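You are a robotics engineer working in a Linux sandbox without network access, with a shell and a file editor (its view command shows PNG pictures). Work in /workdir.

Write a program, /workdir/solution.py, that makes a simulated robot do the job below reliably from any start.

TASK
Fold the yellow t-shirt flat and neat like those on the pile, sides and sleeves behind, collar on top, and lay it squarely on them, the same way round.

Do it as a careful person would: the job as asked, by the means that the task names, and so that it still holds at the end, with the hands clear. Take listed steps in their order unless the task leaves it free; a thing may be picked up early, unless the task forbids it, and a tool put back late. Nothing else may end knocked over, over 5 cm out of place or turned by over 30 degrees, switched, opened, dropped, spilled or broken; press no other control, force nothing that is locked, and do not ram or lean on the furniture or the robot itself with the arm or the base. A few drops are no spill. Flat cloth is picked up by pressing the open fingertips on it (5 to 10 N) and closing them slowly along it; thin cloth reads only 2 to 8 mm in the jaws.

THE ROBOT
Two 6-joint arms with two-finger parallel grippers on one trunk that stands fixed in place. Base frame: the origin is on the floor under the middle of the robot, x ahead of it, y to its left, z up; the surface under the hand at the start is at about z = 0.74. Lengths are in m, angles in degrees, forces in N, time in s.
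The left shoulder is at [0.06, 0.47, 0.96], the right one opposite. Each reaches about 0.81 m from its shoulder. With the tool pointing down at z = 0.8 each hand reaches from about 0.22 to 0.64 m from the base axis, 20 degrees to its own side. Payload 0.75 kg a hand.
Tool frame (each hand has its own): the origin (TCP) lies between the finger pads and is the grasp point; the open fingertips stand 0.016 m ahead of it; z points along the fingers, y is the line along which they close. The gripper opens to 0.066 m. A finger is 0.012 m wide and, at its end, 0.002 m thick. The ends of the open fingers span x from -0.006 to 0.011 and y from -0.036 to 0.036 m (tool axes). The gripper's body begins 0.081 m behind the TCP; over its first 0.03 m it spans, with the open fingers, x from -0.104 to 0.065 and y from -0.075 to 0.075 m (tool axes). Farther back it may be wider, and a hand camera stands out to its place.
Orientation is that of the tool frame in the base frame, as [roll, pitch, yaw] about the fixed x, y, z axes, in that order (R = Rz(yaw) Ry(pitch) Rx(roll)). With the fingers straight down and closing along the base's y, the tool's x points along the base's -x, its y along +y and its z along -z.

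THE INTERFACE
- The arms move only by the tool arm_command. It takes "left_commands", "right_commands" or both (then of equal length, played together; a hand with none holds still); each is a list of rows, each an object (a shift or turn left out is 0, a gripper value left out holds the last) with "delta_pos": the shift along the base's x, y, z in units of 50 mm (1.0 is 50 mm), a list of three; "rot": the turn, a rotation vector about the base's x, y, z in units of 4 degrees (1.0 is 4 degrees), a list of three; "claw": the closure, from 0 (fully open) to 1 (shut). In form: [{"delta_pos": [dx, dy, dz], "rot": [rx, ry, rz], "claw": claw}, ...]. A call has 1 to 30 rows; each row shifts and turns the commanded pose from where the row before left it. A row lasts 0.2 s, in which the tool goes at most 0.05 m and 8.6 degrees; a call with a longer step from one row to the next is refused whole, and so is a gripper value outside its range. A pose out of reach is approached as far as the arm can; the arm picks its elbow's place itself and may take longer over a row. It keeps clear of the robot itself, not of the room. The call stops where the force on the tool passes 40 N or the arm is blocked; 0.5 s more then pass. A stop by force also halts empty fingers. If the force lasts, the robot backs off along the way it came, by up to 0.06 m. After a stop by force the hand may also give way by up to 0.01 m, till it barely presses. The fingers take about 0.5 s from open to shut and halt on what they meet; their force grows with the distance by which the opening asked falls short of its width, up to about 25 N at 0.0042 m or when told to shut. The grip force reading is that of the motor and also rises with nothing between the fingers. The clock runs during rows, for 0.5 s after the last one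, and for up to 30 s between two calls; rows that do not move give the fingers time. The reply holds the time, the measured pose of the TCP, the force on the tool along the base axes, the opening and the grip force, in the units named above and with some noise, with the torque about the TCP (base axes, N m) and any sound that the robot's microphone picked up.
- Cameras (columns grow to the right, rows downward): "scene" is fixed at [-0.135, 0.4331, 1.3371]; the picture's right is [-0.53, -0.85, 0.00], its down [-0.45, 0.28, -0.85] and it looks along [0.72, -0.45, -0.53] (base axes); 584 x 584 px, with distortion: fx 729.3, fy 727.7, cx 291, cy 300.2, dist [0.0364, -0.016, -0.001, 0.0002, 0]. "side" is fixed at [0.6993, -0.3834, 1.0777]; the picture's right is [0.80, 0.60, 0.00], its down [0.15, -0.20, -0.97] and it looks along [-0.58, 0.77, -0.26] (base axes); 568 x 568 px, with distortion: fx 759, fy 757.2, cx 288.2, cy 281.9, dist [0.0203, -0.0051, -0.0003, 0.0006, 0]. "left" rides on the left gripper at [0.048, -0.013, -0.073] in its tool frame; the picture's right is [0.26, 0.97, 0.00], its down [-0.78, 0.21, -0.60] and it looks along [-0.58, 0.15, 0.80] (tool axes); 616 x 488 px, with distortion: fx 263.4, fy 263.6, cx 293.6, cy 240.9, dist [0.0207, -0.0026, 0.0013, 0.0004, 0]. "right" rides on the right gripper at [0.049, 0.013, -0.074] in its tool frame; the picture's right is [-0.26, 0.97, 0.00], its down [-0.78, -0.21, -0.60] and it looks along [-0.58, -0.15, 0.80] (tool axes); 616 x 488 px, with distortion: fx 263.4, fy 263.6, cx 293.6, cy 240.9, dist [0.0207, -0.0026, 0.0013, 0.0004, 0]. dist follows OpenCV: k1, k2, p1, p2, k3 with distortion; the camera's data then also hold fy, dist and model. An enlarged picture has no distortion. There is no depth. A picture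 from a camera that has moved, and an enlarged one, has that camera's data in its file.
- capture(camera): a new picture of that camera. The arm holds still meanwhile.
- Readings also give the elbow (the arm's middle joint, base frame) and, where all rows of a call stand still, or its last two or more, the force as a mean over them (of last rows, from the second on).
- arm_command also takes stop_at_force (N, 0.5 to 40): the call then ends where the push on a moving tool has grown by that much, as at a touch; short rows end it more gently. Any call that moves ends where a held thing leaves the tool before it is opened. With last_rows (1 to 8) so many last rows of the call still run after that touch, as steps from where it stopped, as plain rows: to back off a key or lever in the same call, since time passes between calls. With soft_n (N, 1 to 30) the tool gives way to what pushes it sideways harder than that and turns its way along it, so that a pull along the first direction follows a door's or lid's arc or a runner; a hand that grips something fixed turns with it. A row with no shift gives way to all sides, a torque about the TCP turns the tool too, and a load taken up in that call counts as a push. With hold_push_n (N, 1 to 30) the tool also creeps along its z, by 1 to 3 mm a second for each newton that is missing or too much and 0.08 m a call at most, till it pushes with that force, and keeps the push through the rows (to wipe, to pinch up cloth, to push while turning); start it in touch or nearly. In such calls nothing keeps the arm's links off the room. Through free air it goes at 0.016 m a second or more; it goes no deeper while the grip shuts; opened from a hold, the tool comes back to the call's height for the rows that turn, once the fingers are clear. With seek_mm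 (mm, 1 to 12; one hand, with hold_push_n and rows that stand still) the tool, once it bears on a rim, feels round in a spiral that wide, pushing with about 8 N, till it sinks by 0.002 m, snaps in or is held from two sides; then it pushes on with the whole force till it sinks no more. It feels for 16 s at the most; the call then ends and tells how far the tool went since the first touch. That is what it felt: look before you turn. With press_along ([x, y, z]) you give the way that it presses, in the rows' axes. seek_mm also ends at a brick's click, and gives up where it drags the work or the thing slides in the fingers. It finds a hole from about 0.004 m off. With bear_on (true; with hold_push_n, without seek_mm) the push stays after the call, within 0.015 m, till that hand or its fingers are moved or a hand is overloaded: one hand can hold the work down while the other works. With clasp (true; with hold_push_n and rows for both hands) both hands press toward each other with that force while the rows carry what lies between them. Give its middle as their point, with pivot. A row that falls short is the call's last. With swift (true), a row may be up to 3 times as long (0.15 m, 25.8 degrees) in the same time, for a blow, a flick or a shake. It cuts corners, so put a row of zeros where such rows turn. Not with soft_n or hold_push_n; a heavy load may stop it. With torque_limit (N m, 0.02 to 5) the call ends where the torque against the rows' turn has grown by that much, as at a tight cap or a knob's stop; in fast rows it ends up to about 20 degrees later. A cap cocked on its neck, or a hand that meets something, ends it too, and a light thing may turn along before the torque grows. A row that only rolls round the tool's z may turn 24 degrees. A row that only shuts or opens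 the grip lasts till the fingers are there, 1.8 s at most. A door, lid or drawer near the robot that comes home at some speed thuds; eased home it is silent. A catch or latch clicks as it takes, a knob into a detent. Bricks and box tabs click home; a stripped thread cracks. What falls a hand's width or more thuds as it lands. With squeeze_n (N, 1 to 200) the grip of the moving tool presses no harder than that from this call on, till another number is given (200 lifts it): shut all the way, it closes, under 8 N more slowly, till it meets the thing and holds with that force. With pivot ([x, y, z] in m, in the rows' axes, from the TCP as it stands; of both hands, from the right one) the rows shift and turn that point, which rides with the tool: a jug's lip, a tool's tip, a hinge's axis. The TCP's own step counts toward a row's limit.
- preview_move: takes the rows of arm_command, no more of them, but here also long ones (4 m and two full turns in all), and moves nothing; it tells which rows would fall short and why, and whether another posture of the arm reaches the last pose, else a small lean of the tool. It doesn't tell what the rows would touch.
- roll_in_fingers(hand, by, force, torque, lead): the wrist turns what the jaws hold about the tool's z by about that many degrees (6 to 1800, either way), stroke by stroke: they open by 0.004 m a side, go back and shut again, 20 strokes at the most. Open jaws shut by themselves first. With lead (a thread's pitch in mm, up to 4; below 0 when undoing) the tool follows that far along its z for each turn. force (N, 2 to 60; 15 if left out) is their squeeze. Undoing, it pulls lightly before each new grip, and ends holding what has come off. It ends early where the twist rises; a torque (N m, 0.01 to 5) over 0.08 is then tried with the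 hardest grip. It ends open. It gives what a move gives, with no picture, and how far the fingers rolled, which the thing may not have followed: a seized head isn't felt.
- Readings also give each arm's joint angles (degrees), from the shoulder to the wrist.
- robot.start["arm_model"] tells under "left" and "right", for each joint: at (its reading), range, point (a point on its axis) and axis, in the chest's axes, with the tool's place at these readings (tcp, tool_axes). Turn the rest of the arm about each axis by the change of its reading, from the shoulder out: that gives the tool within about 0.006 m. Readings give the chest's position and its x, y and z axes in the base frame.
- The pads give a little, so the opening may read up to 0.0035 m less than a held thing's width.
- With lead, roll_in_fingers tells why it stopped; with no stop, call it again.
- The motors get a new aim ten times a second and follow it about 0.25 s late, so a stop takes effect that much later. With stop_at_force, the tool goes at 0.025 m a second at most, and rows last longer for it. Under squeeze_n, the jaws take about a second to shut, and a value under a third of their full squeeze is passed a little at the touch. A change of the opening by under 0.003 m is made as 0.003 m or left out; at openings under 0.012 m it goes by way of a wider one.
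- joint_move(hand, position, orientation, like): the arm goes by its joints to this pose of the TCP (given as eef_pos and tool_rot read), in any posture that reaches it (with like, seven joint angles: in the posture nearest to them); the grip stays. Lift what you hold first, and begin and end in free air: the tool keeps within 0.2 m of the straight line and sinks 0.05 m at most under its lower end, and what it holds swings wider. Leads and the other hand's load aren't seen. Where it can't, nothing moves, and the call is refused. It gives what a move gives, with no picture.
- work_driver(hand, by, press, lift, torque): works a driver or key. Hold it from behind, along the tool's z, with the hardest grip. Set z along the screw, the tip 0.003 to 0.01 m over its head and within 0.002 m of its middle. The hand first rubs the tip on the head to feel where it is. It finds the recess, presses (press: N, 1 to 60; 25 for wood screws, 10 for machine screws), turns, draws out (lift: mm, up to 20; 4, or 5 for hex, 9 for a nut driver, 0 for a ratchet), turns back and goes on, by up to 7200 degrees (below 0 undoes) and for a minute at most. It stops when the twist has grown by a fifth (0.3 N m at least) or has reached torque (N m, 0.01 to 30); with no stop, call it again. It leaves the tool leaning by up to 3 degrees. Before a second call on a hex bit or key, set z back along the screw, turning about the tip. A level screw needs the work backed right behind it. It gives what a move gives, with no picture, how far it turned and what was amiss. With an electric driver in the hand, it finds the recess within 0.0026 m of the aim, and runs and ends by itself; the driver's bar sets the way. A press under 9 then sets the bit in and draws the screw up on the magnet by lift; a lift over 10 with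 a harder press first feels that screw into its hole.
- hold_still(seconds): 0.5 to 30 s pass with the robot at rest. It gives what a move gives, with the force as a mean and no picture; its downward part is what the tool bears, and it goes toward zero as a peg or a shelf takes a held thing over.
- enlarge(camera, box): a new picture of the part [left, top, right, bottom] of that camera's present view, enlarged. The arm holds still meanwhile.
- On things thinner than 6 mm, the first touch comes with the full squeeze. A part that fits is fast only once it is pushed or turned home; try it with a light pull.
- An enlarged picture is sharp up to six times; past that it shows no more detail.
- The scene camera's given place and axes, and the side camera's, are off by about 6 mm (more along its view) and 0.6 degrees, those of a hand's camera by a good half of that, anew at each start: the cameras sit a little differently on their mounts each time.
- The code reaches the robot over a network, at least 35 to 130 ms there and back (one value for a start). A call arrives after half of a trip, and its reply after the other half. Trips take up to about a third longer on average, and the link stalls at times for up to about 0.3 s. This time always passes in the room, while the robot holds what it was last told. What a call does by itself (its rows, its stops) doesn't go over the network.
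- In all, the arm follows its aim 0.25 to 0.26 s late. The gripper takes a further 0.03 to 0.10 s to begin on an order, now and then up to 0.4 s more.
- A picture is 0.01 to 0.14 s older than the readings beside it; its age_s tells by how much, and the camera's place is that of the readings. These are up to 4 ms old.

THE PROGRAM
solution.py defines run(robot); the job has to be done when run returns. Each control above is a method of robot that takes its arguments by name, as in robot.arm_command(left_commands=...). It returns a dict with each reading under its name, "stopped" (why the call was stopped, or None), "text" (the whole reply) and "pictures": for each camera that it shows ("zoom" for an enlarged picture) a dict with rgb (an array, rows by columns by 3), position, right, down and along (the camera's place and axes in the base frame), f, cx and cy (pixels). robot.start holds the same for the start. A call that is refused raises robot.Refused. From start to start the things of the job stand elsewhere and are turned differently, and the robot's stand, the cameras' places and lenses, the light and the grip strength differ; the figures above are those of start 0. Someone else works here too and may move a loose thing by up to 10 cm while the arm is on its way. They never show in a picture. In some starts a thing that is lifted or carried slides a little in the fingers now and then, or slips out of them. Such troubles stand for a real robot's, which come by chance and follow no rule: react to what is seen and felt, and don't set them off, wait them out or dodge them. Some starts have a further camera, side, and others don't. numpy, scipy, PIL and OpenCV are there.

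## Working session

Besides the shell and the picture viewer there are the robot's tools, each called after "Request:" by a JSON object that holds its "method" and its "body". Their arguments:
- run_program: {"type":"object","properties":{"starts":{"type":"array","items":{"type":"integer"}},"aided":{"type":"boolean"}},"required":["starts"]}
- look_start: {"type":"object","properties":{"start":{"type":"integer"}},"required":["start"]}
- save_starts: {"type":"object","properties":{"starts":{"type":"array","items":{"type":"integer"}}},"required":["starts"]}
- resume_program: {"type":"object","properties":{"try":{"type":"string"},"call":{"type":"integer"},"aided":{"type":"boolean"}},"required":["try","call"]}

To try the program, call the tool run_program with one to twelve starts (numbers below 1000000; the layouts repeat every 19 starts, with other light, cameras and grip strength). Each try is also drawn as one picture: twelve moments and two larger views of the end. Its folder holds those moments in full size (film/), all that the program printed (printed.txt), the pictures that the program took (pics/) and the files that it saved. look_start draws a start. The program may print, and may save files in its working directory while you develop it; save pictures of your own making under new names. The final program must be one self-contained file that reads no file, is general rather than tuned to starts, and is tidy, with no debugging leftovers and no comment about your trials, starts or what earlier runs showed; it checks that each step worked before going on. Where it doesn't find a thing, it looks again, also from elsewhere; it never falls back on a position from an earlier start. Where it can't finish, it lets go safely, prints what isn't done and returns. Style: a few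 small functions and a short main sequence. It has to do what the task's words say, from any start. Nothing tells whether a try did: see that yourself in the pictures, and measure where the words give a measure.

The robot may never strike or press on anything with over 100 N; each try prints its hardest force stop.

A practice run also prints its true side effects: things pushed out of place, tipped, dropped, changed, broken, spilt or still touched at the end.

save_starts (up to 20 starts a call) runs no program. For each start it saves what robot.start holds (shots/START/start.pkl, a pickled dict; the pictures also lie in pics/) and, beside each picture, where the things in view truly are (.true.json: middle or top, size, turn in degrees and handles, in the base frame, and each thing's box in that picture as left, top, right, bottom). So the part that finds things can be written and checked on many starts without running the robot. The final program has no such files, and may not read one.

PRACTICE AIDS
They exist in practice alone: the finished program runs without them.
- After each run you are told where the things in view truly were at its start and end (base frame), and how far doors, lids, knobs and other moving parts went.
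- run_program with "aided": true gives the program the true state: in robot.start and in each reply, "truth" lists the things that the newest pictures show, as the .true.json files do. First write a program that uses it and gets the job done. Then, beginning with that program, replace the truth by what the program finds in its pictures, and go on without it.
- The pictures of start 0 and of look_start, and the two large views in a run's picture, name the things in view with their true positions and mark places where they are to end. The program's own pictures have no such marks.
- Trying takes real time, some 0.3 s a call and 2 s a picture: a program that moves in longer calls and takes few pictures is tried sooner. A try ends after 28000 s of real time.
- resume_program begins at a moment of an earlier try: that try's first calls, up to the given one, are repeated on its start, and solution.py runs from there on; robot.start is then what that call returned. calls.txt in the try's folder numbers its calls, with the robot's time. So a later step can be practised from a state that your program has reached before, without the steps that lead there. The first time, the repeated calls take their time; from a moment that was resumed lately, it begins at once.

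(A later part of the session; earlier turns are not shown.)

```bash
cd /workdir; ls; ls src dev; cat dev/fake.py; cat dev/allfake.sh; cat src/final.sh src/mk.sh; cat src/v1.py
```

```text
dev
pics
runs
shots
solution.py
src
start0
dev:
all.pkl
allfake.sh
cal0.py
cal1.pkl
cal1.py
cal2.py
cal3.pkl
cal3.py
cov.py
crop.py
e1.py
e10.py
e11.py
e12.py
e2.py
e3.py
e3b.py
e4.py
e5.py
e6.py
e7.py
e8.py
e9.py
fake.py
fake2.py
first.py
half.py
hem.py
ik.py
lay.py
layreach.py
lib0.py
maps.py
mkres.py
mont.py
orth.py
perr.py
plan.py
pushes.py
pushfit.py
res.sh
ride.py
seg0.py
seq.py
show.py
simplan.py
stick.py
t1.py
vis.py
votes.py

src:
a_base.py
a_o1.py
a_o4.py
a_s1.py
b_o1.py
b_o2.py
b_o3.py
b_o4.py
b_old.py
b_s1.py
b_steps.py
e1.py
final.sh
mk.sh
res.py
v1.py
v2.py
x1.py
x2.py
x3.py
y1.py
z_dev.py
import sys,pickle,runpy,os,numpy as np,cv2,json
from scipy.spatial.transform import Rotation as Rot
import ik
os.makedirs('/tmp/fk',exist_ok=True); os.chdir('/tmp/fk')
g=runpy.run_path('/workdir/solution.py'); g=g['run'].__globals__; Frame=g['Frame']; O=g['OUTLINE']
H=[(.517,-.366,-2),(.488,-.464,-5),(.335,-.563,6),(.419,-.474,-18),(.516,-.344,27),(.525,-.506,9),(.459,-.489,-18),(.358,-.32,5),(.384,-.378,32),(.435,-.484,6),(.33,-.399,4),(.43,-.306,18),(.433,-.473,24),(.425,-.459,-9),(.423,-.443,-24),(.5,-.512,-7),(.445,-.492,11),(.502,-.394,14),(.563,-.354,-24)]
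class Fake:
    class Refused(Exception): pass
    def __init__(s,n):
        S=s.start=pickle.load(open(f'/workdir/shots/{n}/start.pkl','rb')); s.S=dict(S); s.t=0; S['pictures']={k:S['pictures'][k] for k in ('left','right','scene')}
        s.p={h:np.array(S[h+'_eef_pos']) for h in g['HANDS']}; s.R={h:Rot.from_euler('xyz',S[h+'_tool_rot'],degrees=True) for h in s.p}; s.R0=dict(s.R); s.p0=dict(s.p)
        s.q={h:np.array(S[h+'_joint angles'])[ik.J] for h in s.p}; s.w={h:0.066 for h in s.p}; s.Q={h:[] for h in s.p}
        T={t['name']:t for c in ('scene','side','left','right') if os.path.exists(f'/workdir/shots/{n}/pics/000_{c}.true.json') for t in json.load(open(f'/workdir/shots/{n}/pics/000_{c}.true.json'))['things']}
        y=T['yellow t-shirt']; oc=np.array(y['own_corners']); hem=(oc[0]+oc[1])/2; s.shape(Frame(hem,g['heading_of'](y['neck']-hem)))
        s.pile=Frame(H[n%19][:2],H[n%19][2])
    def shape(s,F,a=1,b=1,c=-1,z=0.003): s.sh=(F,a,b,c,z)
    def arm_command(s,**k):
        n=0
        for h in s.p:
            for r in k.get(h+'_commands',[]):
                d=np.array(r.get('delta_pos',[0,0,0]))*0.05; w=np.array(r.get('rot',[0,0,0]))*4; assert np.linalg.norm(d)<=0.05 and np.linalg.norm(w)<=8.6
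                s.p[h]=s.p[h]+d; s.R[h]=Rot.from_rotvec(w,degrees=True)*s.R[h]
                if 'claw' in r: assert 0<=r['claw']<=1; s.w[h]=max(0.0045,0.066*(1-r['claw']))
                s.q[h],e=ik.ik(h,s.p[h],s.R[h],s.q[h]); s.Q[h].append(s.q[h])
                if e>0.002 or (s.q[h]<[-175,-104,2,-175,-105,-175]).any() or (s.q[h]>[175,70,178,175,126,175]).any(): print('   IK',getattr(s,'tag',''),h,s.p[h].round(3),s.q[h].round(0),round(e,3))
                if s.q[h][4]<14 and os.environ.get('SING'): print('   SING',getattr(s,'tag',''),h,s.p[h].round(3),s.q[h].round(0))
            n=max(n,len(k.get(h+'_commands',[])))
        assert 1<=n<=30; json.dumps(k); s.t+=0.2*n+0.6; o=dict(t=s.t,stopped=None,text='')
        for h in s.p: o.update({h+'_eef_pos':s.p[h].tolist(),h+'_tool_rot':s.R[h].as_euler('xyz',degrees=True).tolist(),h+'_wrist_force':[0,0,9],h+'_grip_width':s.w[h],h+'_joint angles':np.insert(s.q[h],2,0).tolist()})
        return o
    def capture(s,camera):
        h=camera; P=dict(s.start['pictures'][h]); T=s.R[h]*s.R0[h].inv(); P['position']=s.p[h]+T.apply(P['position']-s.p0[h]); P['dist']=np.zeros(5)
        for k in ('right','down','along'): P[k]=T.apply(P[k])
        r,c=np.indices((488,616)); D=((c-P['cx'])/P['f'])[...,None]*P['right']+((r-P['cy'])/P['f'])[...,None]*P['down']+P['along']
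        im=np.zeros((488,616,3),np.uint8)+np.uint8([125,80,50])
        for (F,a,b,c0,z),col in (((s.pile.shifted(-0.3355,0),0.0945,0.0945,0.221,0.036),(180,60,55)),(s.sh,(215,160,50))):
            uv=F.local(P['position']+D*((0.74+z-P['position'][2])/np.minimum(D[...,2:],-0.05)))
            m=np.zeros((600,600),np.uint8); cv2.fillPoly(m,[((O+[0.05,0.3])*1000).astype(np.int32)],1); px=((uv+[0.05,0.3])*1000).astype(np.float32)
            im[(cv2.remap(m,px,None,0)>0)&(uv[...,1]>-a)&(uv[...,1]<b)&(uv[...,0]>c0)]=col
        P['rgb']=im; return {'pictures':{h:P}}
g['SNAP']=(); rb=Fake(int(sys.argv[1])); note0=g['note']; drag0=g['drag']; on=[0]
def drag(arms,patch,start,goal,*a,**k):
    drag0(arms,patch,start,goal,*a,**k); F=rb.sh[0]; o=goal.at(*start.local(F.origin)); rb.shape(Frame(o,F.heading+goal.heading-start.heading),*rb.sh[1:])
def note(tag,**k):
    note0(tag,**k); F=rb.sh[0]; rb.tag=tag
    if tag=='hang1': rb.shape(g['HALVED'].shifted(-0.21,0),1,1,0.21)
    if tag=='push': on.append(k['goal'])
    if tag=='pushed': rb.pile=on.pop()
    if tag=='on pile': on[0]=1
    if on[0]: rb.shape(rb.pile.shifted(-0.3375,0),0.097,0.097,0.22,0.058)
g['note']=note; g['drag']=drag
g['run'](rb)
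for h in rb.Q: print(h,np.min(rb.Q[h],0).round(0),np.max(rb.Q[h],0).round(0),'t',round(rb.t))
print('home miss',np.round(rb.pile.origin-H[int(sys.argv[1])%19][:2],3),round(rb.pile.heading-H[int(sys.argv[1])%19][2]))
cd /workdir/dev; for n in ${@:-0 1 2 3 4 5 6 7 8 9 10 11 12 13 14 15 16 17 18}; do SING=1 python fake.py $n > /tmp/o.txt 2>&1; echo $n $(grep -c IK /tmp/o.txt) $(grep -c SING /tmp/o.txt) $(grep -E "EXC|home|Error" /tmp/o.txt) $(grep -E " push:| on pile" /tmp/fk/log.txt | sed -E 's/.*on pile.*/|/; s/.*hand=(-?1).0 ahead=\[(-?[01]).0,(-?[01]).0\] far=(....).*turn=(-?[0-9]+).*/h\1(\2,\3)\4\/\5/; s/h-1/R/; s/h1/L/; s/-0,/0,/; s/,-0/,0/'); done
#!/bin/bash
cd /workdir/src; cat a_base.py b_steps.py | grep -vE '^\s*note\(' > ../solution.py; python -m py_compile ../solution.py; rm -rf ../__pycache__
#!/bin/bash
cd /workdir/src; cat a_base.py b_steps.py z_dev.py $@ > ../solution.py; python -c "import ast;ast.parse(open('/workdir/solution.py').read())"
def variants(n):
    return dict(force=8)
SNAP=()
```

```bash
cd /workdir; cat src/a_base.py
```

```text
"""Fold the yellow t-shirt like those on the pile and lay it on them.

Both hands lift the shirt across its middle and lay it down with the hem behind. They then lift it along
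its right fold line and lay it on the pile in a zigzag, which puts both sides and sleeves behind. The left
hand doesn't reach the pile, so the pile is slid toward the middle for this and slid back afterwards.
All collars are taken to point roughly away from the robot.

Lengths are in m and angles in degrees. On a shirt, u runs from the hem to the collar and v to the left.
A pose is a place for the fingertips with a yaw and a lean; a key gives a pose for each hand that moves.
"""
import contextlib

import cv2
import numpy as np
from scipy.optimize import least_squares
from scipy.spatial.transform import Rotation as Rot

HANDS = ("left", "right")
SIDE = {"left": 1, "right": -1}
SHOULDER = {"left": np.array([0.06, 0.47, 0.96]), "right": np.array([0.06, -0.47, 0.96])}
TABLE = 0.74
TIP = 0.016                         # fingertips ahead of the TCP
WRIST, WRIST_REACH = 0.216, 0.58    # the wrist behind the fingertips, and at most from the shoulder
OPEN, EMPTY, FIRM = 0.066, 0.0012, 0.0026   # openings: wide, shut on nothing, shut on enough cloth
DOWN = [0, 0, -1]

HALF_OUTLINE = np.array([(0, 0.166), (0.261, 0.166), (0.246, 0.203), (0.341, 0.262), (0.398, 0.168),
                         (0.439, 0.064), (0.450, 0.056), (0.439, 0.033), (0.435, 0)])
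OUTLINE = np.vstack([HALF_OUTLINE, HALF_OUTLINE[-2::-1] * [1, -1]])
LENGTH = 0.45
MIDDLE, FOLD = 0.216, 0.09          # the u of the fold across and the v of the side folds
PILE_LENGTH, PILE_WIDTH, PILE_HEIGHT = 0.229, 0.189, 0.042
HEIGHTS = {"open": 0.003, "halved": 0.005, "red": 0.036, "folded": 0.056}   # of each outline over the table

CELL, MAP_CORNER, MAP_SHAPE = 0.002, np.array([0.1, -0.8]), (400, 750)      # the map of the table
FINGERS = [[(-1.3, 0.18), (-0.36, -0.22), (-0.2, -0.12), (-0.37, 1), (-1.3, 1)],
           [(0.25, -0.4), (1.3, -0.43), (1.3, 1), (0.78, 1), (0.25, -0.19)]]   # in the right camera's view


class Failed(Exception):
    """A step can't be done."""


class Interrupted(Exception):
    """A step went wrong in a way that a fresh start may mend."""


def unit(heading):
    return np.array([np.cos(np.radians(heading)), np.sin(np.radians(heading))])


class Frame:
    """A place and a heading on the table."""

    def __init__(self, origin, heading):
        self.origin, self.heading = np.array(origin[:2], float), heading
        self.axes = np.array([unit(heading), unit(heading + 90)])

    def at(self, u, v, height=0.0):
        return np.r_[self.origin + np.array([u, v]) @ self.axes, TABLE + height]

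    def local(self, points):
        return (np.asarray(points)[..., :2] - self.origin) @ self.axes.T

    def shifted(self, u, v, turn=0):
        return Frame(self.at(u, v), self.heading + turn)

    def near(self, other, within):
        """Whether x, y and heading all differ by less than is given."""
        return all(np.abs(np.r_[self.origin - other.origin, self.heading - other.heading]) < within)


# ---------------------------------------------------------------- moving

def pose(point, yaw, lean=(0, 0)):
    """Fingertips at a point, pointing down, turned by yaw and leaning by so many degrees toward x and y."""
    return np.r_[point, yaw, lean].astype(float)


def rotation(p):
    return Rot.from_rotvec([p[5], -p[4], 0], degrees=True) * Rot.from_euler("yz", [180, p[3]], degrees=True)


def in_reach(hand, p, way=None):
    """The pose, leaning away from the shoulder (along a way, if given) as far as the arm needs."""
    out = p[:2] - SHOULDER[hand][:2]
    way = out / np.linalg.norm(out) if way is None else way * np.sign(way @ out)
    p = p.copy()
    for _ in range(70):
        if np.linalg.norm(p[:3] - WRIST * rotation(p).apply([0, 0, 1]) - SHOULDER[hand]) <= WRIST_REACH:
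            break
        p[4:] += way
    return p


def raised(key, by):
    return {h: p + [0, 0, by, 0, 0, 0] for h, p in key.items()}


def split_long(rows):
    """The same rows, each split where one hand's is longer than a row may be."""
    out = {h: [] for h in rows}
    for both in zip(*rows.values()):
        parts = 1 + int(max(max(np.linalg.norm(r["delta_pos"]), np.linalg.norm(r["rot"]) / 2.1) for r in both))
        for h, r in zip(rows, both):
            out[h] += [{**r, **{k: [x / parts for x in r[k]] for k in ("delta_pos", "rot")}}] * parts
    return out


class Arms:
    """Moves the hands through true poses, allowing for what their readings are off by."""

    def __init__(self, robot):
        self.robot, self.now = robot, robot.start
        self.model = robot.start["arm_model"]
        self.error = {h: np.zeros(10) for h in HANDS}   # four joint angles, TCP shift, camera shift
        self.aim, self.pose = {}, {}                    # last commanded, in the readings' terms and in true ones
        self.settle(HANDS)

    def axes(self, hand):
        """Present axes of the joints that turn the arm, bend it, roll the forearm and roll the tool."""
        turn, axes, model = Rot.identity(), [], self.model[hand]
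        for axis, at, angle in zip(model["axis"], model["at"], self.now[hand + "_joint angles"]):
            axes.append(turn.apply(axis))
            turn = Rot.from_rotvec(axes[-1] * (angle - at), degrees=True) * turn
        return np.array(axes)[[0, 1, 4, 6]]

    def place(self, hand):
        """Where the fingertips are."""
        turn = Rot.from_euler("xyz", self.now[hand + "_tool_rot"], degrees=True)
        turn = Rot.from_rotvec(self.error[hand][:4] @ self.axes(hand)) * turn
        return self.now[hand + "_eef_pos"] + self.error[hand][4:7] + turn.apply([0, 0, TIP])

    def width(self, hand):
        return self.now[hand + "_grip_width"]

    def settle(self, hands):
        """Go on from where the hands are read to be."""
        for h in hands:
            turn = Rot.from_euler("xyz", self.now[h + "_tool_rot"], degrees=True)
            x, y, z = turn.apply([0, 0, 1])
            p = pose(self.place(h), 0, unit(np.degrees(np.arctan2(y, x))) * np.degrees(np.arccos(min(-z, 1))))
            yaw = (rotation(p).inv() * turn).as_rotvec(degrees=True)[2]
            last = self.pose[h][3] if h in self.pose else 0
            p[3] = last + (180 - yaw - last) % 360 - 180
            self.aim[h], self.pose[h] = (np.array(self.now[h + "_eef_pos"]), turn), p

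    def send(self, rows, **options):
        self.now = self.robot.arm_command(**{h + "_commands": r for h, r in rows.items()}, **options)
        if self.now["stopped"]:
            self.settle(rows)
            raise Interrupted(self.now["stopped"])
        return self.now["text"]

    def row(self, hand, p, opening):
        """The command that leads from the last pose to this one."""
        place = p[:3] - rotation(p).apply([0, 0, TIP]) - self.error[hand][4:7]
        turn = Rot.from_rotvec(-self.error[hand][:4] @ self.axes(hand)) * rotation(p)
        (last_place, last_turn), self.aim[hand], self.pose[hand] = self.aim[hand], (place, turn), p
        shift, spin = place - last_place, (turn * last_turn.inv()).as_rotvec(degrees=True)
        return {"delta_pos": (shift / 0.05).tolist(), "rot": (spin / 4).tolist(),
                **({} if opening is None else {"claw": 1 - opening / OPEN})}

    def move(self, *keys, step=0.045, opening=None, **options):
        """Go through keys, by at most a step in each row."""
        rows = {h: [] for h in keys[0]}
        for key in keys:
            ends = {h: (self.pose[h], in_reach(h, p)) for h, p in key.items()}
            count = max(int(max(np.linalg.norm((b - a)[:3]) / step, np.linalg.norm((b - a)[3:]) / 7)) + 1
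                        for a, b in ends.values())
            for h, (a, b) in ends.items():
                rows[h] += [self.row(h, a + (b - a) * (i + 1) / count, opening) for i in range(count)]
        rows = split_long(rows)
        replies = [self.send({h: r[i:i + 30] for h, r in rows.items()}, **options)
                   for i in range(0, max(map(len, rows.values())), 30)]
        if "out of reach" in "".join(replies):
            self.settle(rows)

    def follow(self, *keys, axes, **options):
        """Go through keys, making up along each axis for that share of how far the soft joints now lag."""
        lag = {h: np.r_[np.clip(self.pose[h][:3] - self.place(h), -0.015, 0.015) * axes, 0, 0, 0] for h in keys[0]}
        self.move(*[{h: p + lag[h] for h, p in key.items()} for key in keys], **options)

    def trim(self, key):
        """Make up for what the soft joints leave sideways between the hands and their poses."""
        for _ in range(2):
            miss = {h: (p[:3] - self.place(h)) * (1, 1, 0) for h, p in key.items()}
            if max(np.linalg.norm(m) for m in miss.values()) < 0.002:
                break
            self.move({h: self.pose[h] + np.r_[m, 0, 0, 0] for h, m in miss.items()})

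    def press(self, hands, force, row=None, count=1):
        self.send({h: [row or {}] * count for h in hands}, hold_push_n=force, press_along=DOWN)
        self.level(hands)

    def level(self, hands):
        """Go on from the height that pressing has led to."""
        for h in hands:
            self.aim[h][0][2] = self.now[h + "_eef_pos"][2]
            self.pose[h][2] = self.place(h)[2]

    def touch(self, hands, force):
        """Creep down till the fingers bear on what is under them."""
        for count in (4, 2, 2, 2, 2):
            before = {h: self.place(h)[2] for h in hands}
            self.press(hands, force, count=count)
            if all(before[h] - self.place(h)[2] < 0.0015 and self.now[h + "_wrist_force"][2] > force for h in hands):
                break


# ---------------------------------------------------------------- seeing

def sort_colours(rgb, fingers):
    """For each thing looked for, a picture that is 1 on it, -1 on what lies round it and near 0 elsewhere."""
    r, g, b = cv2.split(np.log(cv2.GaussianBlur(rgb.astype(np.float32), (0, 0), 0.8) + 6))
    yellow = (g - b > 0.45) & (g - b - 1.4 * (r - g) > 0.25)
    red = (r - g > 0.5) & (r - 2 * g + b > 0.35)
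    teal = g - r > 0.35
    wood = (g - b > 0.14) & (r - g > 0.12) & (r > np.log(45)) & ~yellow & ~red
    signs = {"yellow": (yellow, wood | teal), "red": (red, wood | teal), "folded": (yellow, wood | teal | red)}
    return {name: np.select([own, fingers == 1, around], [1, 0, -1], -0.05).astype(np.float32)
            for name, (own, around) in signs.items()}


def blobs(mask):
    """The mask without its specks, and the outlines of what is left."""
    mask = cv2.morphologyEx(mask.astype(np.uint8), cv2.MORPH_OPEN, np.ones((3, 3), np.uint8))
    return mask, cv2.findContours(mask, cv2.RETR_EXTERNAL, cv2.CHAIN_APPROX_NONE)[0]


class View:
    """A hand camera's picture, sorted by colour, with the readings that go with it."""

    def __init__(self, arms, hand):
        self.hand, self.axes, self.tcp = hand, arms.axes(hand), np.array(arms.now[hand + "_eef_pos"])
        picture = arms.robot.capture(camera=hand)["pictures"][hand]
        self.position = np.array(picture["position"])
        self.frame = np.array([picture[k] for k in ("right", "down", "along")])
        self.lens = np.array([[picture["f"], 0, picture["cx"]],
                              [0, picture.get("fy", picture["f"]), picture["cy"]], [0, 0, 1]])
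        self.dist = np.array(picture.get("dist", np.zeros(5)), float)
        fingers = np.zeros(picture["rgb"].shape[:2], np.uint8)
        for finger in FINGERS:
            corners = np.array(finger) * [-SIDE[hand], 1] * picture["f"] + self.lens[:2, 2]
            cv2.fillPoly(fingers, [corners.astype(np.int32)], 1)
        self.seen = sort_colours(picture["rgb"], fingers)

    def camera(self, error):
        """The camera's true place and axes."""
        turn = Rot.from_rotvec(error[:4] @ self.axes)
        place = self.tcp + error[4:7] + turn.apply(self.position - self.tcp + error[7:] @ self.frame)
        return place, turn.apply(self.frame)

    def edge_rays(self):
        """Rays, in the camera's axes, to where yellow cloth borders on the table."""
        pixels = [np.zeros((0, 2))]
        for line in (c[:, 0].astype(float) for c in blobs(self.seen["yellow"] == 1)[1] if cv2.contourArea(c) > 200):
            out = (np.roll(line, -3, 0) - np.roll(line, 3, 0))[:, ::-1] * [-1, 1]
            out /= np.linalg.norm(out, axis=1, keepdims=True) + 1e-9
            col, row = np.round(line + 5 * out).astype(int).T + 6
            pixels.append((line + 0.5 * out)[np.pad(self.seen["yellow"] == -1, 6)[row, col]])
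        pixels = np.vstack(pixels)[::6]
        if not len(pixels):
            return np.zeros((0, 3))
        return np.c_[cv2.undistortPoints(pixels[:, None], self.lens, self.dist)[:, 0], np.ones(len(pixels))]

    def votes(self, error, colour, height):
        """A map of the plane at this height: above 0 where it shows the colour, below where it doesn't."""
        place, frame = self.camera(error)
        x, y = (np.indices(MAP_SHAPE, np.float32).T * CELL + (MAP_CORNER - place[:2]).astype(np.float32)).T
        drop = TABLE + height - place[2]
        right, down, along = (a[0] * x + a[1] * y + a[2] * drop for a in frame)
        a, b = right / np.maximum(along, 1e-3), down / np.maximum(along, 1e-3)
        r2 = np.minimum(a * a + b * b, 4)
        bulge = 1 + self.dist[0] * r2 + self.dist[1] * r2 * r2
        col, row = (np.clip(c * bulge * self.lens[i, i] + self.lens[i, 2], -9, 9999).astype(np.float32)
                    for i, c in enumerate((a, b)))
        steepness = drop ** 2 / (drop ** 2 + x * x + y * y)
        return cv2.remap(self.seen[colour], col, row, cv2.INTER_LINEAR) * steepness ** 4


class Patch:
    """The largest patch of a colour in some views, as seen from above."""

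    def __init__(self, arms, views, colour, height):
        self.colour, self.height = colour, height
        votes = self.votes(arms, views)
        mask, lines = blobs(votes > 0)
        line = max(lines, key=cv2.contourArea, default=np.zeros((1, 1, 2), np.int32))
        filled = cv2.drawContours(np.zeros_like(mask), [line], -1, 1, cv2.FILLED)
        self.centre = np.argwhere(filled).mean(0) * CELL + MAP_CORNER
        self.mask, self.clear = mask & filled, (votes < 0).astype(np.uint8) & (1 - filled)
        sure = cv2.dilate(self.clear, np.ones((7, 7), np.uint8))[line[:, 0, 1], line[:, 0, 0]] > 0
        self.edge = line[sure, 0, ::-1] * CELL + MAP_CORNER
        self.whole = filled.sum() * CELL ** 2 > 0.015 and sure.mean() > 0.85

    def votes(self, arms, views):
        return sum(view.votes(arms.error[view.hand], self.colour, self.height) for view in views)

    def moved(self, arms, views):
        """Whether newer views show the patch's edge elsewhere."""
        votes = self.votes(arms, views)
        inside, beside = (cv2.erode(m, np.ones((13, 13), np.uint8)) == 1 for m in (self.mask, self.clear))
        return (inside & (votes < -0.1) | beside & (votes > 0.1)).sum() * CELL ** 2 > 0.0006


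def outside(points):
    """How far each point (u, v) lies outside the open shirt's outline."""
    sides = np.roll(OUTLINE, -1, 0) - OUTLINE
    off = points[:, None] - OUTLINE
    off = off - np.clip((off * sides).sum(2) / (sides ** 2).sum(1), 0, 1)[..., None] * sides
    nearest = np.linalg.norm(off, axis=2).argmin(1)
    off, side = off[np.arange(len(points)), nearest], sides[nearest]
    return np.linalg.norm(off, axis=1) * np.sign(side[:, 0] * off[:, 1] - side[:, 1] * off[:, 0])


def fit_shirt(patch, headings, halved=False):
    """The shirt's frame (at the hem's middle, were it open), with the u of its near end and its misfit."""
    points = patch.edge[::3]

    def misfit(x):
        uv = Frame(x, x[2]).local(points)
        return np.maximum(outside(uv), x[3] - uv[:, 0]) if halved else outside(uv)

    def fit(heading):
        guess = Frame(patch.centre, heading)
        x = np.r_[guess.at(guess.local(points)[:, 0].max() - LENGTH, 0)[:2], heading, halved * LENGTH / 2]
        for soft in (0.01, 0.003):
            found = least_squares(misfit, x, x_scale=[0.01, 0.01, 2, 0.01], loss="cauchy", f_scale=soft, max_nfev=40)
            x = found.x
        return found

    x = min(map(fit, headings), key=lambda found: found.cost).x
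    shirt = Frame(x, x[2])
    shirt.end, shirt.misfit = x[3], np.percentile(np.abs(misfit(x)), 80)
    return shirt


def fit_box(patch, heading):
    """The frame (at its middle), length and width of the rectangle round a patch, square to its sides."""
    def misfit(x):
        return (np.abs(Frame(x, x[2]).local(patch.edge[::2])) - x[3:] / 2).max(1)

    def bounds(heading):
        low, high = np.percentile(Frame((0, 0), heading).local(patch.edge), [0.5, 99.5], axis=0)
        return np.r_[Frame((0, 0), heading).at(*(low + high) / 2)[:2], heading, high - low]

    x = min((bounds(heading + turn) for turn in range(-45, 45, 2)), key=lambda x: x[3] * x[4])
    x = bounds(least_squares(misfit, x, x_scale=[0.01, 0.01, 2, 0.01, 0.01], loss="cauchy", f_scale=0.003).x[2])
    box = Frame(x, x[2])
    box.length, box.width = x[3:]
    return box


def calibrate(arms, shirt, views):
    """What each hand's readings are off by, from views of the shirt lying open."""
    spread = np.tile(np.r_[np.radians([1.5, 1.5, 2.5, 2.5]), [0.003] * 3, 0.003, 0.003, 0.007], 2)
    seen = [(view, view.edge_rays()) for view in views]

    def errors(x):
        return dict(zip(HANDS, (x[:20] * spread).reshape(2, 10)))

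    def cost(x, soft):
        frame, off = shirt.shifted(x[20] / 100, x[21] / 100, x[22]), []
        for view, rays in seen:
            place, axes = view.camera(errors(x)[view.hand])
            rays = rays @ axes
            ahead = rays * ((TABLE + HEIGHTS["open"] - place[2]) / np.minimum(rays[:, 2:], -0.05))
            off.append(outside(frame.local(place + ahead)) / np.linalg.norm(ahead, axis=1) / 0.012)
        off = np.concatenate(off)
        return np.r_[off / (1 + (off / soft) ** 2) ** 0.25, x[:20], x[20:] / 20]

    x = np.zeros(23)
    for soft in (3, 0.4):
        x = least_squares(cost, x, args=(soft,), max_nfev=8).x
    return errors(x)
```

```bash
cd /workdir; cat src/b_steps.py
```

```text
# ---------------------------------------------------------------- looking

SHIRT_LANES = {"left": 0.2, "right": -0.1}
REST = {"left": pose((0.36, 0.3, 1.05), -20), "right": pose((0.36, -0.4, 1.05), 20)}


def look(arms, key):
    arms.move(key, key, opening=OPEN)
    return [View(arms, h) for h in key]


def scan(arms, lanes):
    """Views from three stops along a lane (its y) for each hand named."""
    stops = [(0.33, -12), (0.40, -3), (0.47, 6)]
    if np.mean([arms.pose[h][0] for h in lanes]) > 0.4:
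        stops.reverse()
    return [view for x, lean in stops
            for view in look(arms, {h: pose((x, y, 1.095), -20 * SIDE[h], (lean, 0)) for h, y in lanes.items()})]


def find(arms, colour, height, lanes):
    """The patch of a colour and the views of it; looks from other lanes where it isn't seen whole."""
    views = []
    for shift in (0, -0.08, 0.08):
        views += scan(arms, {h: y + shift for h, y in lanes.items()})
        patch = Patch(arms, views, colour, height)
        if patch.whole:
            return patch, views
    raise Interrupted("the %s t-shirt isn't in full view" % colour)


def find_open_shirt(arms):
    """Measure the shirt as it lies open, and with it the hands' own errors."""
    patch, views = find(arms, "yellow", HEIGHTS["open"], SHIRT_LANES)
    views += look(arms, {h: pose((0.42, 0.07 + 0.23 * side, 1.07), -80 * side, (2, -10 * side))
                         for h, side in SIDE.items()})
    shirt, known = fit_shirt(patch, range(-60, 61, 30)), arms.error
    arms.error = calibrate(arms, shirt, views)
    patch = Patch(arms, views, "yellow", HEIGHTS["open"])
    shirt = fit_shirt(patch, [shirt.heading]) if patch.whole else None
    note("open", shirt=shirt, misfit=shirt.misfit, patch=patch)
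    if not shirt or shirt.misfit > 0.012:
        arms.error = known
        raise Interrupted("the yellow t-shirt doesn't lie open and flat")
    return shirt, patch


def find_halved_shirt(arms):
    patch, _ = find(arms, "yellow", HEIGHTS["halved"], SHIRT_LANES)
    shirt = fit_shirt(patch, range(-100, 21, 15), halved=True)
    note("half", shirt=shirt, fold=shirt.end, misfit=shirt.misfit, patch=patch)
    if shirt.misfit > 0.04 or abs(shirt.end - MIDDLE) > 0.04:
        raise Interrupted("the yellow t-shirt doesn't lie flat and folded in half")
    return shirt, patch


class Pile:
    """The pile's frame, kept up to date from pictures of the shirt on its top."""

    def __init__(self, arms):
        self.arms, self.colour = arms, "red"
        self.offset = (0, 0, 0)     # of the pile from the shirt on its top
        self.home = None            # where it lay before it was first pushed
        self.frame = self.top = self.patch = None

    def measure(self):
        lane = min(self.frame.origin[1], -0.1) if self.frame else REST["right"][1]
        self.patch, _ = find(self.arms, self.colour, HEIGHTS[self.colour], {"right": lane})
        self.top = fit_box(self.patch, self.frame.heading if self.frame else 0)
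        note("pile" if self.colour == "red" else "result", shirt=self.top, length=self.top.length, width=self.top.width, patch=self.patch)
        if self.colour == "red" and max(abs(self.top.length - PILE_LENGTH), abs(self.top.width - PILE_WIDTH)) > 0.03:
            raise Interrupted("the pile's outline isn't clear")
        self.frame = self.top.shifted(*self.offset)

    def covered(self):
        """Go by the yellow shirt from now on; returns how far its corners lie off the pile's edges."""
        frame, self.colour = self.frame, "folded"
        self.measure()
        self.frame, self.offset = frame, (*self.top.local(frame.origin), frame.heading - self.top.heading)
        corners = [self.top.at(u * self.top.length, v * self.top.width) for u in (-0.5, 0.5) for v in (-0.5, 0.5)]
        note("offset", at=frame.local(self.top.origin), turn=self.top.heading - frame.heading, corners=np.abs(frame.local(corners)) - [PILE_LENGTH / 2, PILE_WIDTH / 2])
        return np.abs(np.abs(frame.local(corners)) - [PILE_LENGTH / 2, PILE_WIDTH / 2]).max()


# ---------------------------------------------------------------- handling cloth

def approach(arms, key, patch, opening):
    """Bring the fingertips just over their places, if the patch still lies where it was seen."""
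    if patch.moved(arms, look(arms, raised(key, 0.08))):
        raise Interrupted("the %s t-shirt has been moved" % patch.colour)
    arms.follow(raised(key, 0.012), axes=(0, 0, 0.5), step=0.025, opening=opening)
    arms.trim(key)


def pinch(arms, key, patch, opening):
    """Press the open fingertips on the cloth and shut them; a hand that gets too little tries again."""
    approach(arms, key, patch, opening)
    empty = key
    for force in (8, 9, 10):
        arms.touch(empty, force)
        arms.press(empty, force, {"claw": 1})
        note("pinch", widths=[arms.width(h) for h in key], miss=[arms.place(h) - key[h][:3] for h in key])
        empty = {h: p for h, p in key.items() if arms.width(h) < FIRM}
        if not empty:
            return
        arms.move(*[raised(empty, by) for by in (0.002, 0.002, 0.025, 0.012)], opening=opening + 0.005)
    raise Interrupted("the fingers missed the cloth")


def carry(arms, *keys, step=0.03):
    """Go through keys and check that both hands still hold the cloth."""
    arms.move(*keys, step=step)
    if min(map(arms.width, HANDS)) < EMPTY:
        raise Interrupted("the cloth slipped from the fingers")


def let_go(arms, hands, opening, away):
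    """Open a little, then draw the fingers out up and away."""
    start = {h: arms.pose[h] for h in hands}
    arms.move({h: p + np.r_[0.2 * away, 0, 0, 0, 0] for h, p in start.items()}, step=0.0015, opening=opening)
    arms.move(*[{h: p + np.r_[away, up, 0, 0, 0] for h, p in start.items()} for up in (0.04, 0.1)], step=0.025)


def withdraw(arms):
    """Put down what is held, and bring both hands up and to rest."""
    holding = [h for h in HANDS if EMPTY < arms.width(h) < 0.015]
    if holding:
        arms.move({h: raised(arms.pose, min(TABLE + 0.07 - arms.pose[h][2], 0))[h] for h in holding}, step=0.03)
        let_go(arms, holding, 0.03, np.zeros(2))
    arms.move({h: raised(arms.pose, max(TABLE + 0.2 - arms.pose[h][2], 0))[h] for h in HANDS}, REST, opening=OPEN)


def drag(arms, patch, start, goal, handles):
    """Turn and shift the cloth from one frame to another under both hands, which keep it taut."""
    shift, turn = goal.origin - start.origin, goal.heading - start.heading

    def key(part, heights):
        frame, taut = Frame(start.origin + part * shift, start.heading + part * turn), 1 + 0.013 * min(1, 4 * part)
        return {h: pose(frame.at(*taut * np.array(handles[h]), heights[h]), frame.heading + 20) for h in HANDS}

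    approach(arms, key(0, dict.fromkeys(HANDS, patch.height)), patch, 0.03)
    arms.touch(HANDS, 3)
    heights = {h: arms.pose[h][2] - TABLE for h in HANDS}
    parts = np.linspace(0, 1, int(max(abs(turn) / 4, np.linalg.norm(shift) / 0.02)) + 2)[1:]
    arms.move(*[key(part, heights) for part in parts], hold_push_n=3, press_along=DOWN)
    arms.level(HANDS)
    arms.move(raised(arms.pose, 0.1))


# ---------------------------------------------------------------- sliding the pile
# A push goes ahead (1, -1, i or -i, as u + iv) so far, along an arc on which the pile turns (radians).

PUSH_LEAN = 14


def push_spot(ahead, far, turn):
    """Where on the pile's edge a push has to bear, as u + iv."""
    half = np.where(np.real(ahead) != 0, PILE_LENGTH, PILE_WIDTH) / 2
    return -ahead * (half + 0.009j * turn / (far + 1e-9))


def rate_pushes(pile, goal, within, aheads, fars, turns):
    """The cost of each of many runs of pushes, and whether the right hand reaches its first one."""
    place, heading = complex(*pile.frame.origin), np.radians(pile.frame.heading)
    rightmost, cost, by_right = min(place.imag, goal.origin[1], -0.52) - 0.02, 0, []
    least_lean = -10 if pile.colour == "red" else 10

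    def wrists(lean):
        back = WRIST * np.sin(np.radians(lean))
        return np.array([at + (spot - (back + gap) * ahead) * np.exp(1j * angle)
                         for at, angle, gap in ((*start, 0.04), (place, heading, 0))])

    def reach(hand, lean):
        return abs(wrists(lean) - complex(*SHOULDER[hand][:2]))

    for ahead, far, turn in zip(aheads, fars, turns):
        spot, start = push_spot(ahead, far, turn), (place, heading)
        place, heading = place + far * ahead * np.exp(1j * (heading + turn / 2)), heading + turn
        longest = WRIST_REACH - 0.015 * bool(by_right)
        left = reach("left", 36).max(0) < longest
        right = (reach("right", least_lean).max(0) < longest) & (reach("right", PUSH_LEAN).min(0) > 0.16)
        free = ((wrists(25).real.min(0) > 0.18 + 0.07 * abs(ahead.imag)) & (place.real > 0.31)
                & (rightmost < place.imag) & (place.imag < -0.08) & (abs(heading) < 0.8))
        cost = cost + (far > 0) * (3 + 3 * far + abs(turn) + abs(ahead.real) + 1e6 * ~(free & (left | right)))
        by_right.append(right)
    misses = [place.real - goal.origin[0], place.imag - goal.origin[1], np.degrees(heading) - goal.heading]
    cost += sum(2 * (miss / most) ** 2 + 6 * (miss / most) ** 4 for miss, most in zip(misses, within))
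    return cost, by_right[0]


def plan_push(pile, goal, within):
    """The hand for and the first of up to three pushes that bring the pile to a goal, bred from random ones."""
    rng, shape = np.random.default_rng(0), (3, 40000)
    aheads, bends = rng.choice([1j, -1j, 1, -1], shape, p=[0.4, 0.4, 0.1, 0.1]), rng.uniform(-1, 1, shape)
    fars = rng.uniform(0.02, 0.35, shape) * (rng.random(shape) < [[1], [0.8], [0.4]])
    best = np.arange(shape[1])
    for spread in (0, 0.25, 0.15, 0.08, 0.04):
        aheads, fars, bends = aheads[:, best], fars[:, best], bends[:, best]
        fars = np.clip(fars * np.exp(spread * rng.normal(size=shape)), 0.02 * (fars > 0), 0.35)
        bends = np.clip(bends + spread * rng.normal(size=shape), -1, 1)
        turns = bends * fars * np.where(aheads.real == 0, 1, 0.5) * [[5], [4.2], [4.2]]
        cost, by_right = rate_pushes(pile, goal, within, aheads, fars, turns)
        best = np.tile(np.argsort(cost)[:1000], 40)
    i = best[0]
    note("plan", cost=cost[i], arcs=[[a.real, a.imag, f, np.degrees(t)] for a, f, t in zip(aheads[:, i], fars[:, i], turns[:, i]) if f])
    if cost[i] > 1e6:
        raise Failed("no hand reaches the pile to slide it")
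    return "right" if by_right[i] else "left", aheads[0, i], fars[0, i], turns[0, i]


def arc(frame, ahead, far, turn):
    """The frames that a push leads through."""
    count, frames = int(far / 0.015) + 1, [frame]
    step = far * ahead / count / np.sinc(turn / 2 / np.pi) * np.exp(0.5j * turn / count)
    for _ in range(count):
        frames.append(frames[-1].shifted(step.real, step.imag, np.degrees(turn) / count))
    return frames


def feel_table(arms, hand):
    """Touch the table; returns the height at which the fingers glide just clear of it."""
    arms.touch([hand], 6)
    note("z0", z=arms.place(hand)[2] - TABLE)
    if arms.place(hand)[2] - TABLE > 0.029:
        raise Interrupted("the fingers don't get down to the table")
    return max(arms.place(hand)[2] - TABLE + 0.006, 0.005)


def push(arms, pile, hand, ahead, far, turn):
    """Push the pile by the foot of one edge with the open fingers."""
    spot, frames, lean = push_spot(ahead, far, turn), arc(pile.frame, ahead, far, turn), PUSH_LEAN

    def key(frame, gap, height):
        at, yaw = spot - gap * ahead, frame.heading + 90 * ahead.imag
        way = np.array([ahead.real, ahead.imag]) @ frame.axes
        return {hand: in_reach(hand, pose(frame.at(at.real, at.imag, height), yaw, lean * way), way)}

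    if hand == "left":
        lean = max(lean, np.linalg.norm(key(frames[-1], 0, 0)[hand][4:]))
        arms.move({"right": REST["right"]})
    note("push", hand=SIDE[hand], ahead=[ahead.real, ahead.imag], far=far, aside=0, turn=np.degrees(turn), goal=frames[-1])
    approach(arms, key(frames[0], 0.04, 0.002), pile.patch, OPEN)
    glide = feel_table(arms, hand)
    arms.move(key(frames[0], 0.04, glide + 0.025), key(frames[0], 0.035, glide + 0.01))
    arms.follow(key(frames[0], 0.016, glide), axes=(0.5, 0.5, 0.5))
    pile.home = pile.home or pile.frame
    for i in range(0, len(frames), 3):
        height, high = arms.pose[hand][2] - TABLE, arms.place(hand)[2] - TABLE - glide
        note("z", z=high + glide, lag=height - high - glide, f=np.round(arms.now[hand + "_wrist_force"]))
        if high > 0.006 and i > 0:      # fingers that sink while they push jam the pile: back off to sink
            arms.move(key(frames[i - 1], 0.022, height))
            height -= high
            arms.move(key(frames[i - 1], 0.022, height))
        heights = np.linspace(height, height + max(-0.8 * high, 0.0005), 4)[1:]
        pile.frame = frames[i:i + 3][-1]
        arms.follow(*[key(frame, 0, z) for frame, z in zip(frames[i:i + 3], heights)], axes=(0.5, 0.5, 0))
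    note("pushed", miss=arms.place(hand) - key(frames[-1], 0, 0)[hand][:3], lean=np.linalg.norm(arms.pose[hand][4:]))
    arms.follow(key(frames[-1], 0.035, glide + 0.01), key(frames[-1], 0.04, 0.12), axes=(0, 0, 1))
    if hand == "left":
        arms.move({"left": REST["left"]})


def slide_pile(arms, pile, goal, within):
    """Push and measure the pile till it lies near a goal."""
    for tries in range(7):
        if pile.frame.near(goal, np.multiply(within, 1 + 0.1 * max(tries - 3, 0))):
            return
        push(arms, pile, *plan_push(pile, goal, within))
        pile.measure()
    if not pile.frame.near(goal, np.multiply(within, 1.4)):
        raise Failed("the pile won't slide to its place")


# ---------------------------------------------------------------- the steps

HALVED = Frame((0.33, 0.1), 0)      # the middle of the fold across, once it is made
TURNED = Frame((0.45, 0.16), -85)   # the middle of the halved shirt, when its right fold line is picked up


def fold_in_half(arms):
    """Lift the shirt across its middle and lay it down toward the robot, with the hem behind."""
    shirt, patch = find_open_shirt(arms)

    def key(frame, u, height, tip=0, half=0.152):
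        return {h: in_reach(h, pose(frame.at(u, side * half, height), frame.heading - 90 * side,
                                    np.array([tip, -8 * side]) @ frame.axes), frame.axes[0])
                for h, side in SIDE.items()}

    pinch(arms, key(shirt, MIDDLE, HEIGHTS["open"], half=0.15), patch, 0.045)
    carry(arms, key(shirt, MIDDLE + 0.03, 0.13), key(HALVED, 0.24, 0.27), step=0.04)
    note("hang1", widths=[arms.width(h) for h in HANDS], z=[arms.place(h)[2] for h in HANDS])
    carry(arms, *[key(HALVED, u, z, 10) for u, z in ((0.22, 0.205), (0.13, 0.155), (0.03, 0.05), (0, 0.012))])
    note("laid", widths=[arms.width(h) for h in HANDS])
    let_go(arms, HANDS, 0.025, -0.012 * HALVED.axes[0])


def turn_shirt(arms):
    """Slide the halved shirt round till both hands reach its right fold line and the pile has room."""
    for _ in range(4):
        shirt, patch = find_halved_shirt(arms)
        middle = shirt.shifted(0.33, 0)
        if middle.near(TURNED, (0.03, 0.025, 12)):
            return
        drag(arms, patch, middle, TURNED, {"left": (-0.06, 0.11), "right": (0.04, -0.11)})
    raise Failed("the yellow t-shirt won't slide round")


def fetch_pile(arms, pile):
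    """Slide the pile to where both hands reach over it."""
    arms.move(REST)
    pile.measure()
    goal = Frame((np.clip(pile.frame.origin[0] - 0.04, 0.39, 0.42), -0.12), -18)
    slide_pile(arms, pile, goal, (0.03, 0.018, 13))


def fold_onto_pile(arms, pile):
    """Lift the shirt by its right fold line, lay its left side on the pile and bring the rest back over it."""
    shirt, patch = find_halved_shirt(arms)
    ends = {"left": shirt.end + 0.02, "right": min(0.39, 2 * shirt.end - 0.03)}     # the right hand holds the hem too
    top = pile.frame.shifted(0.0015, 0.002, -1.5).shifted(-PILE_LENGTH / 2 - shirt.end, 0)
    between = Frame((shirt.at(0.3, 0) + top.at(0.3, 0)) / 2, (shirt.heading + top.heading) / 2).shifted(-0.3, 0)

    def key(frame, v, height, tip=0, skew=0, taut=0.002, way=None):
        return {h: in_reach(h, pose(frame.at(u - SIDE[h] * taut, v + skew * (h == "left"), height), frame.heading,
                                    np.array([4 + 10 * SIDE[h], tip]) @ frame.axes), way) for h, u in ends.items()}

    def over(v, height, **options):
        return key(top, v, PILE_HEIGHT + height, **options)

    pinch(arms, key(shirt, -FOLD, HEIGHTS["halved"], taut=0, way=shirt.axes[0]), patch, 0.05)
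    carry(arms, key(shirt, 0.03 - FOLD, 0.15), key(shirt, -0.04, 0.25), key(between, 0, 0.385), over(-0.08, 0.35),
          step=0.04)
    note("hang2", widths=[arms.width(h) for h in HANDS], miss=[arms.place(h) - arms.pose[h][:3] for h in HANDS], lean=[np.linalg.norm(arms.pose[h][4:]) for h in HANDS])
    # The stiff folded end leads on a shallow slope, so that it trails on the pile and doesn't buckle.
    carry(arms, over(-0.078, 0.335), over(-0.034, 0.278, skew=0.008), over(0.02, 0.25, skew=0.016),
          over(0.119, 0.19, skew=0.037))
    carry(arms, over(0.06, 0.125, tip=10), over(0.01, 0.075, tip=15), over(-0.053, 0.048, tip=15))
    arms.follow(over(-0.07, 0.02, tip=15, skew=-0.009), axes=(0.7, 0.7, 0.7), step=0.02)
    note("on pile", widths=[arms.width(h) for h in HANDS], lean=[arms.pose[h][4:] @ top.axes.T for h in HANDS])
    let_go(arms, HANDS, 0.03, -0.015 * top.axes[1])
    arms.move({"left": REST["left"]})


def pat_flat(arms, pile):
    """Pat the folded end flat and check that the shirt lies squarely on the pile."""
    pile.covered()
    u, heading = 0.016 - pile.top.length / 2, pile.top.heading
    arms.move(*[{"right": pose(pile.top.at(u, v, PILE_HEIGHT + 0.004 + up), heading)}
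                for v in (0.048, 0.02, -0.015, -0.048) for up in (0.05, 0.01, 0, 0, 0.04, 0.07)])
    if pile.covered() > 0.025:
        raise Failed("the yellow t-shirt doesn't lie squarely on the pile")


def return_pile(arms, pile):
    """Slide the pile back to where it lay and take the hands away."""
    if pile.home:
        pile.measure()
        slide_pile(arms, pile, pile.home, (0.025, 0.025, 15))
    withdraw(arms)


def attempt(step, arms, *things):
    """Do a step, letting go and starting it afresh where it is interrupted; tells whether it got done."""
    for _ in range(4):
        try:
            step(arms, *things)
            return True
        except (Failed, Interrupted, arms.robot.Refused) as error:
            why = error
            note("again: %s" % error)
        with contextlib.suppress(Interrupted, arms.robot.Refused):
            arms.settle(HANDS)
            withdraw(arms)
        if isinstance(why, Failed):
            break
    print("Not done: %s (%s)." % (step.__name__.replace("_", " "), why))
    return False


def run(robot):
    arms = Arms(robot)
    pile = Pile(arms)
    folded = (attempt(fold_in_half, arms)
              and attempt(turn_shirt, arms)
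              and attempt(fetch_pile, arms, pile)
              and attempt(fold_onto_pile, arms, pile)
              and attempt(pat_flat, arms, pile))
    attempt(return_pile, arms, pile)
    if not folded:
        print("Not done: the yellow t-shirt doesn't lie neatly folded on the pile.")
```

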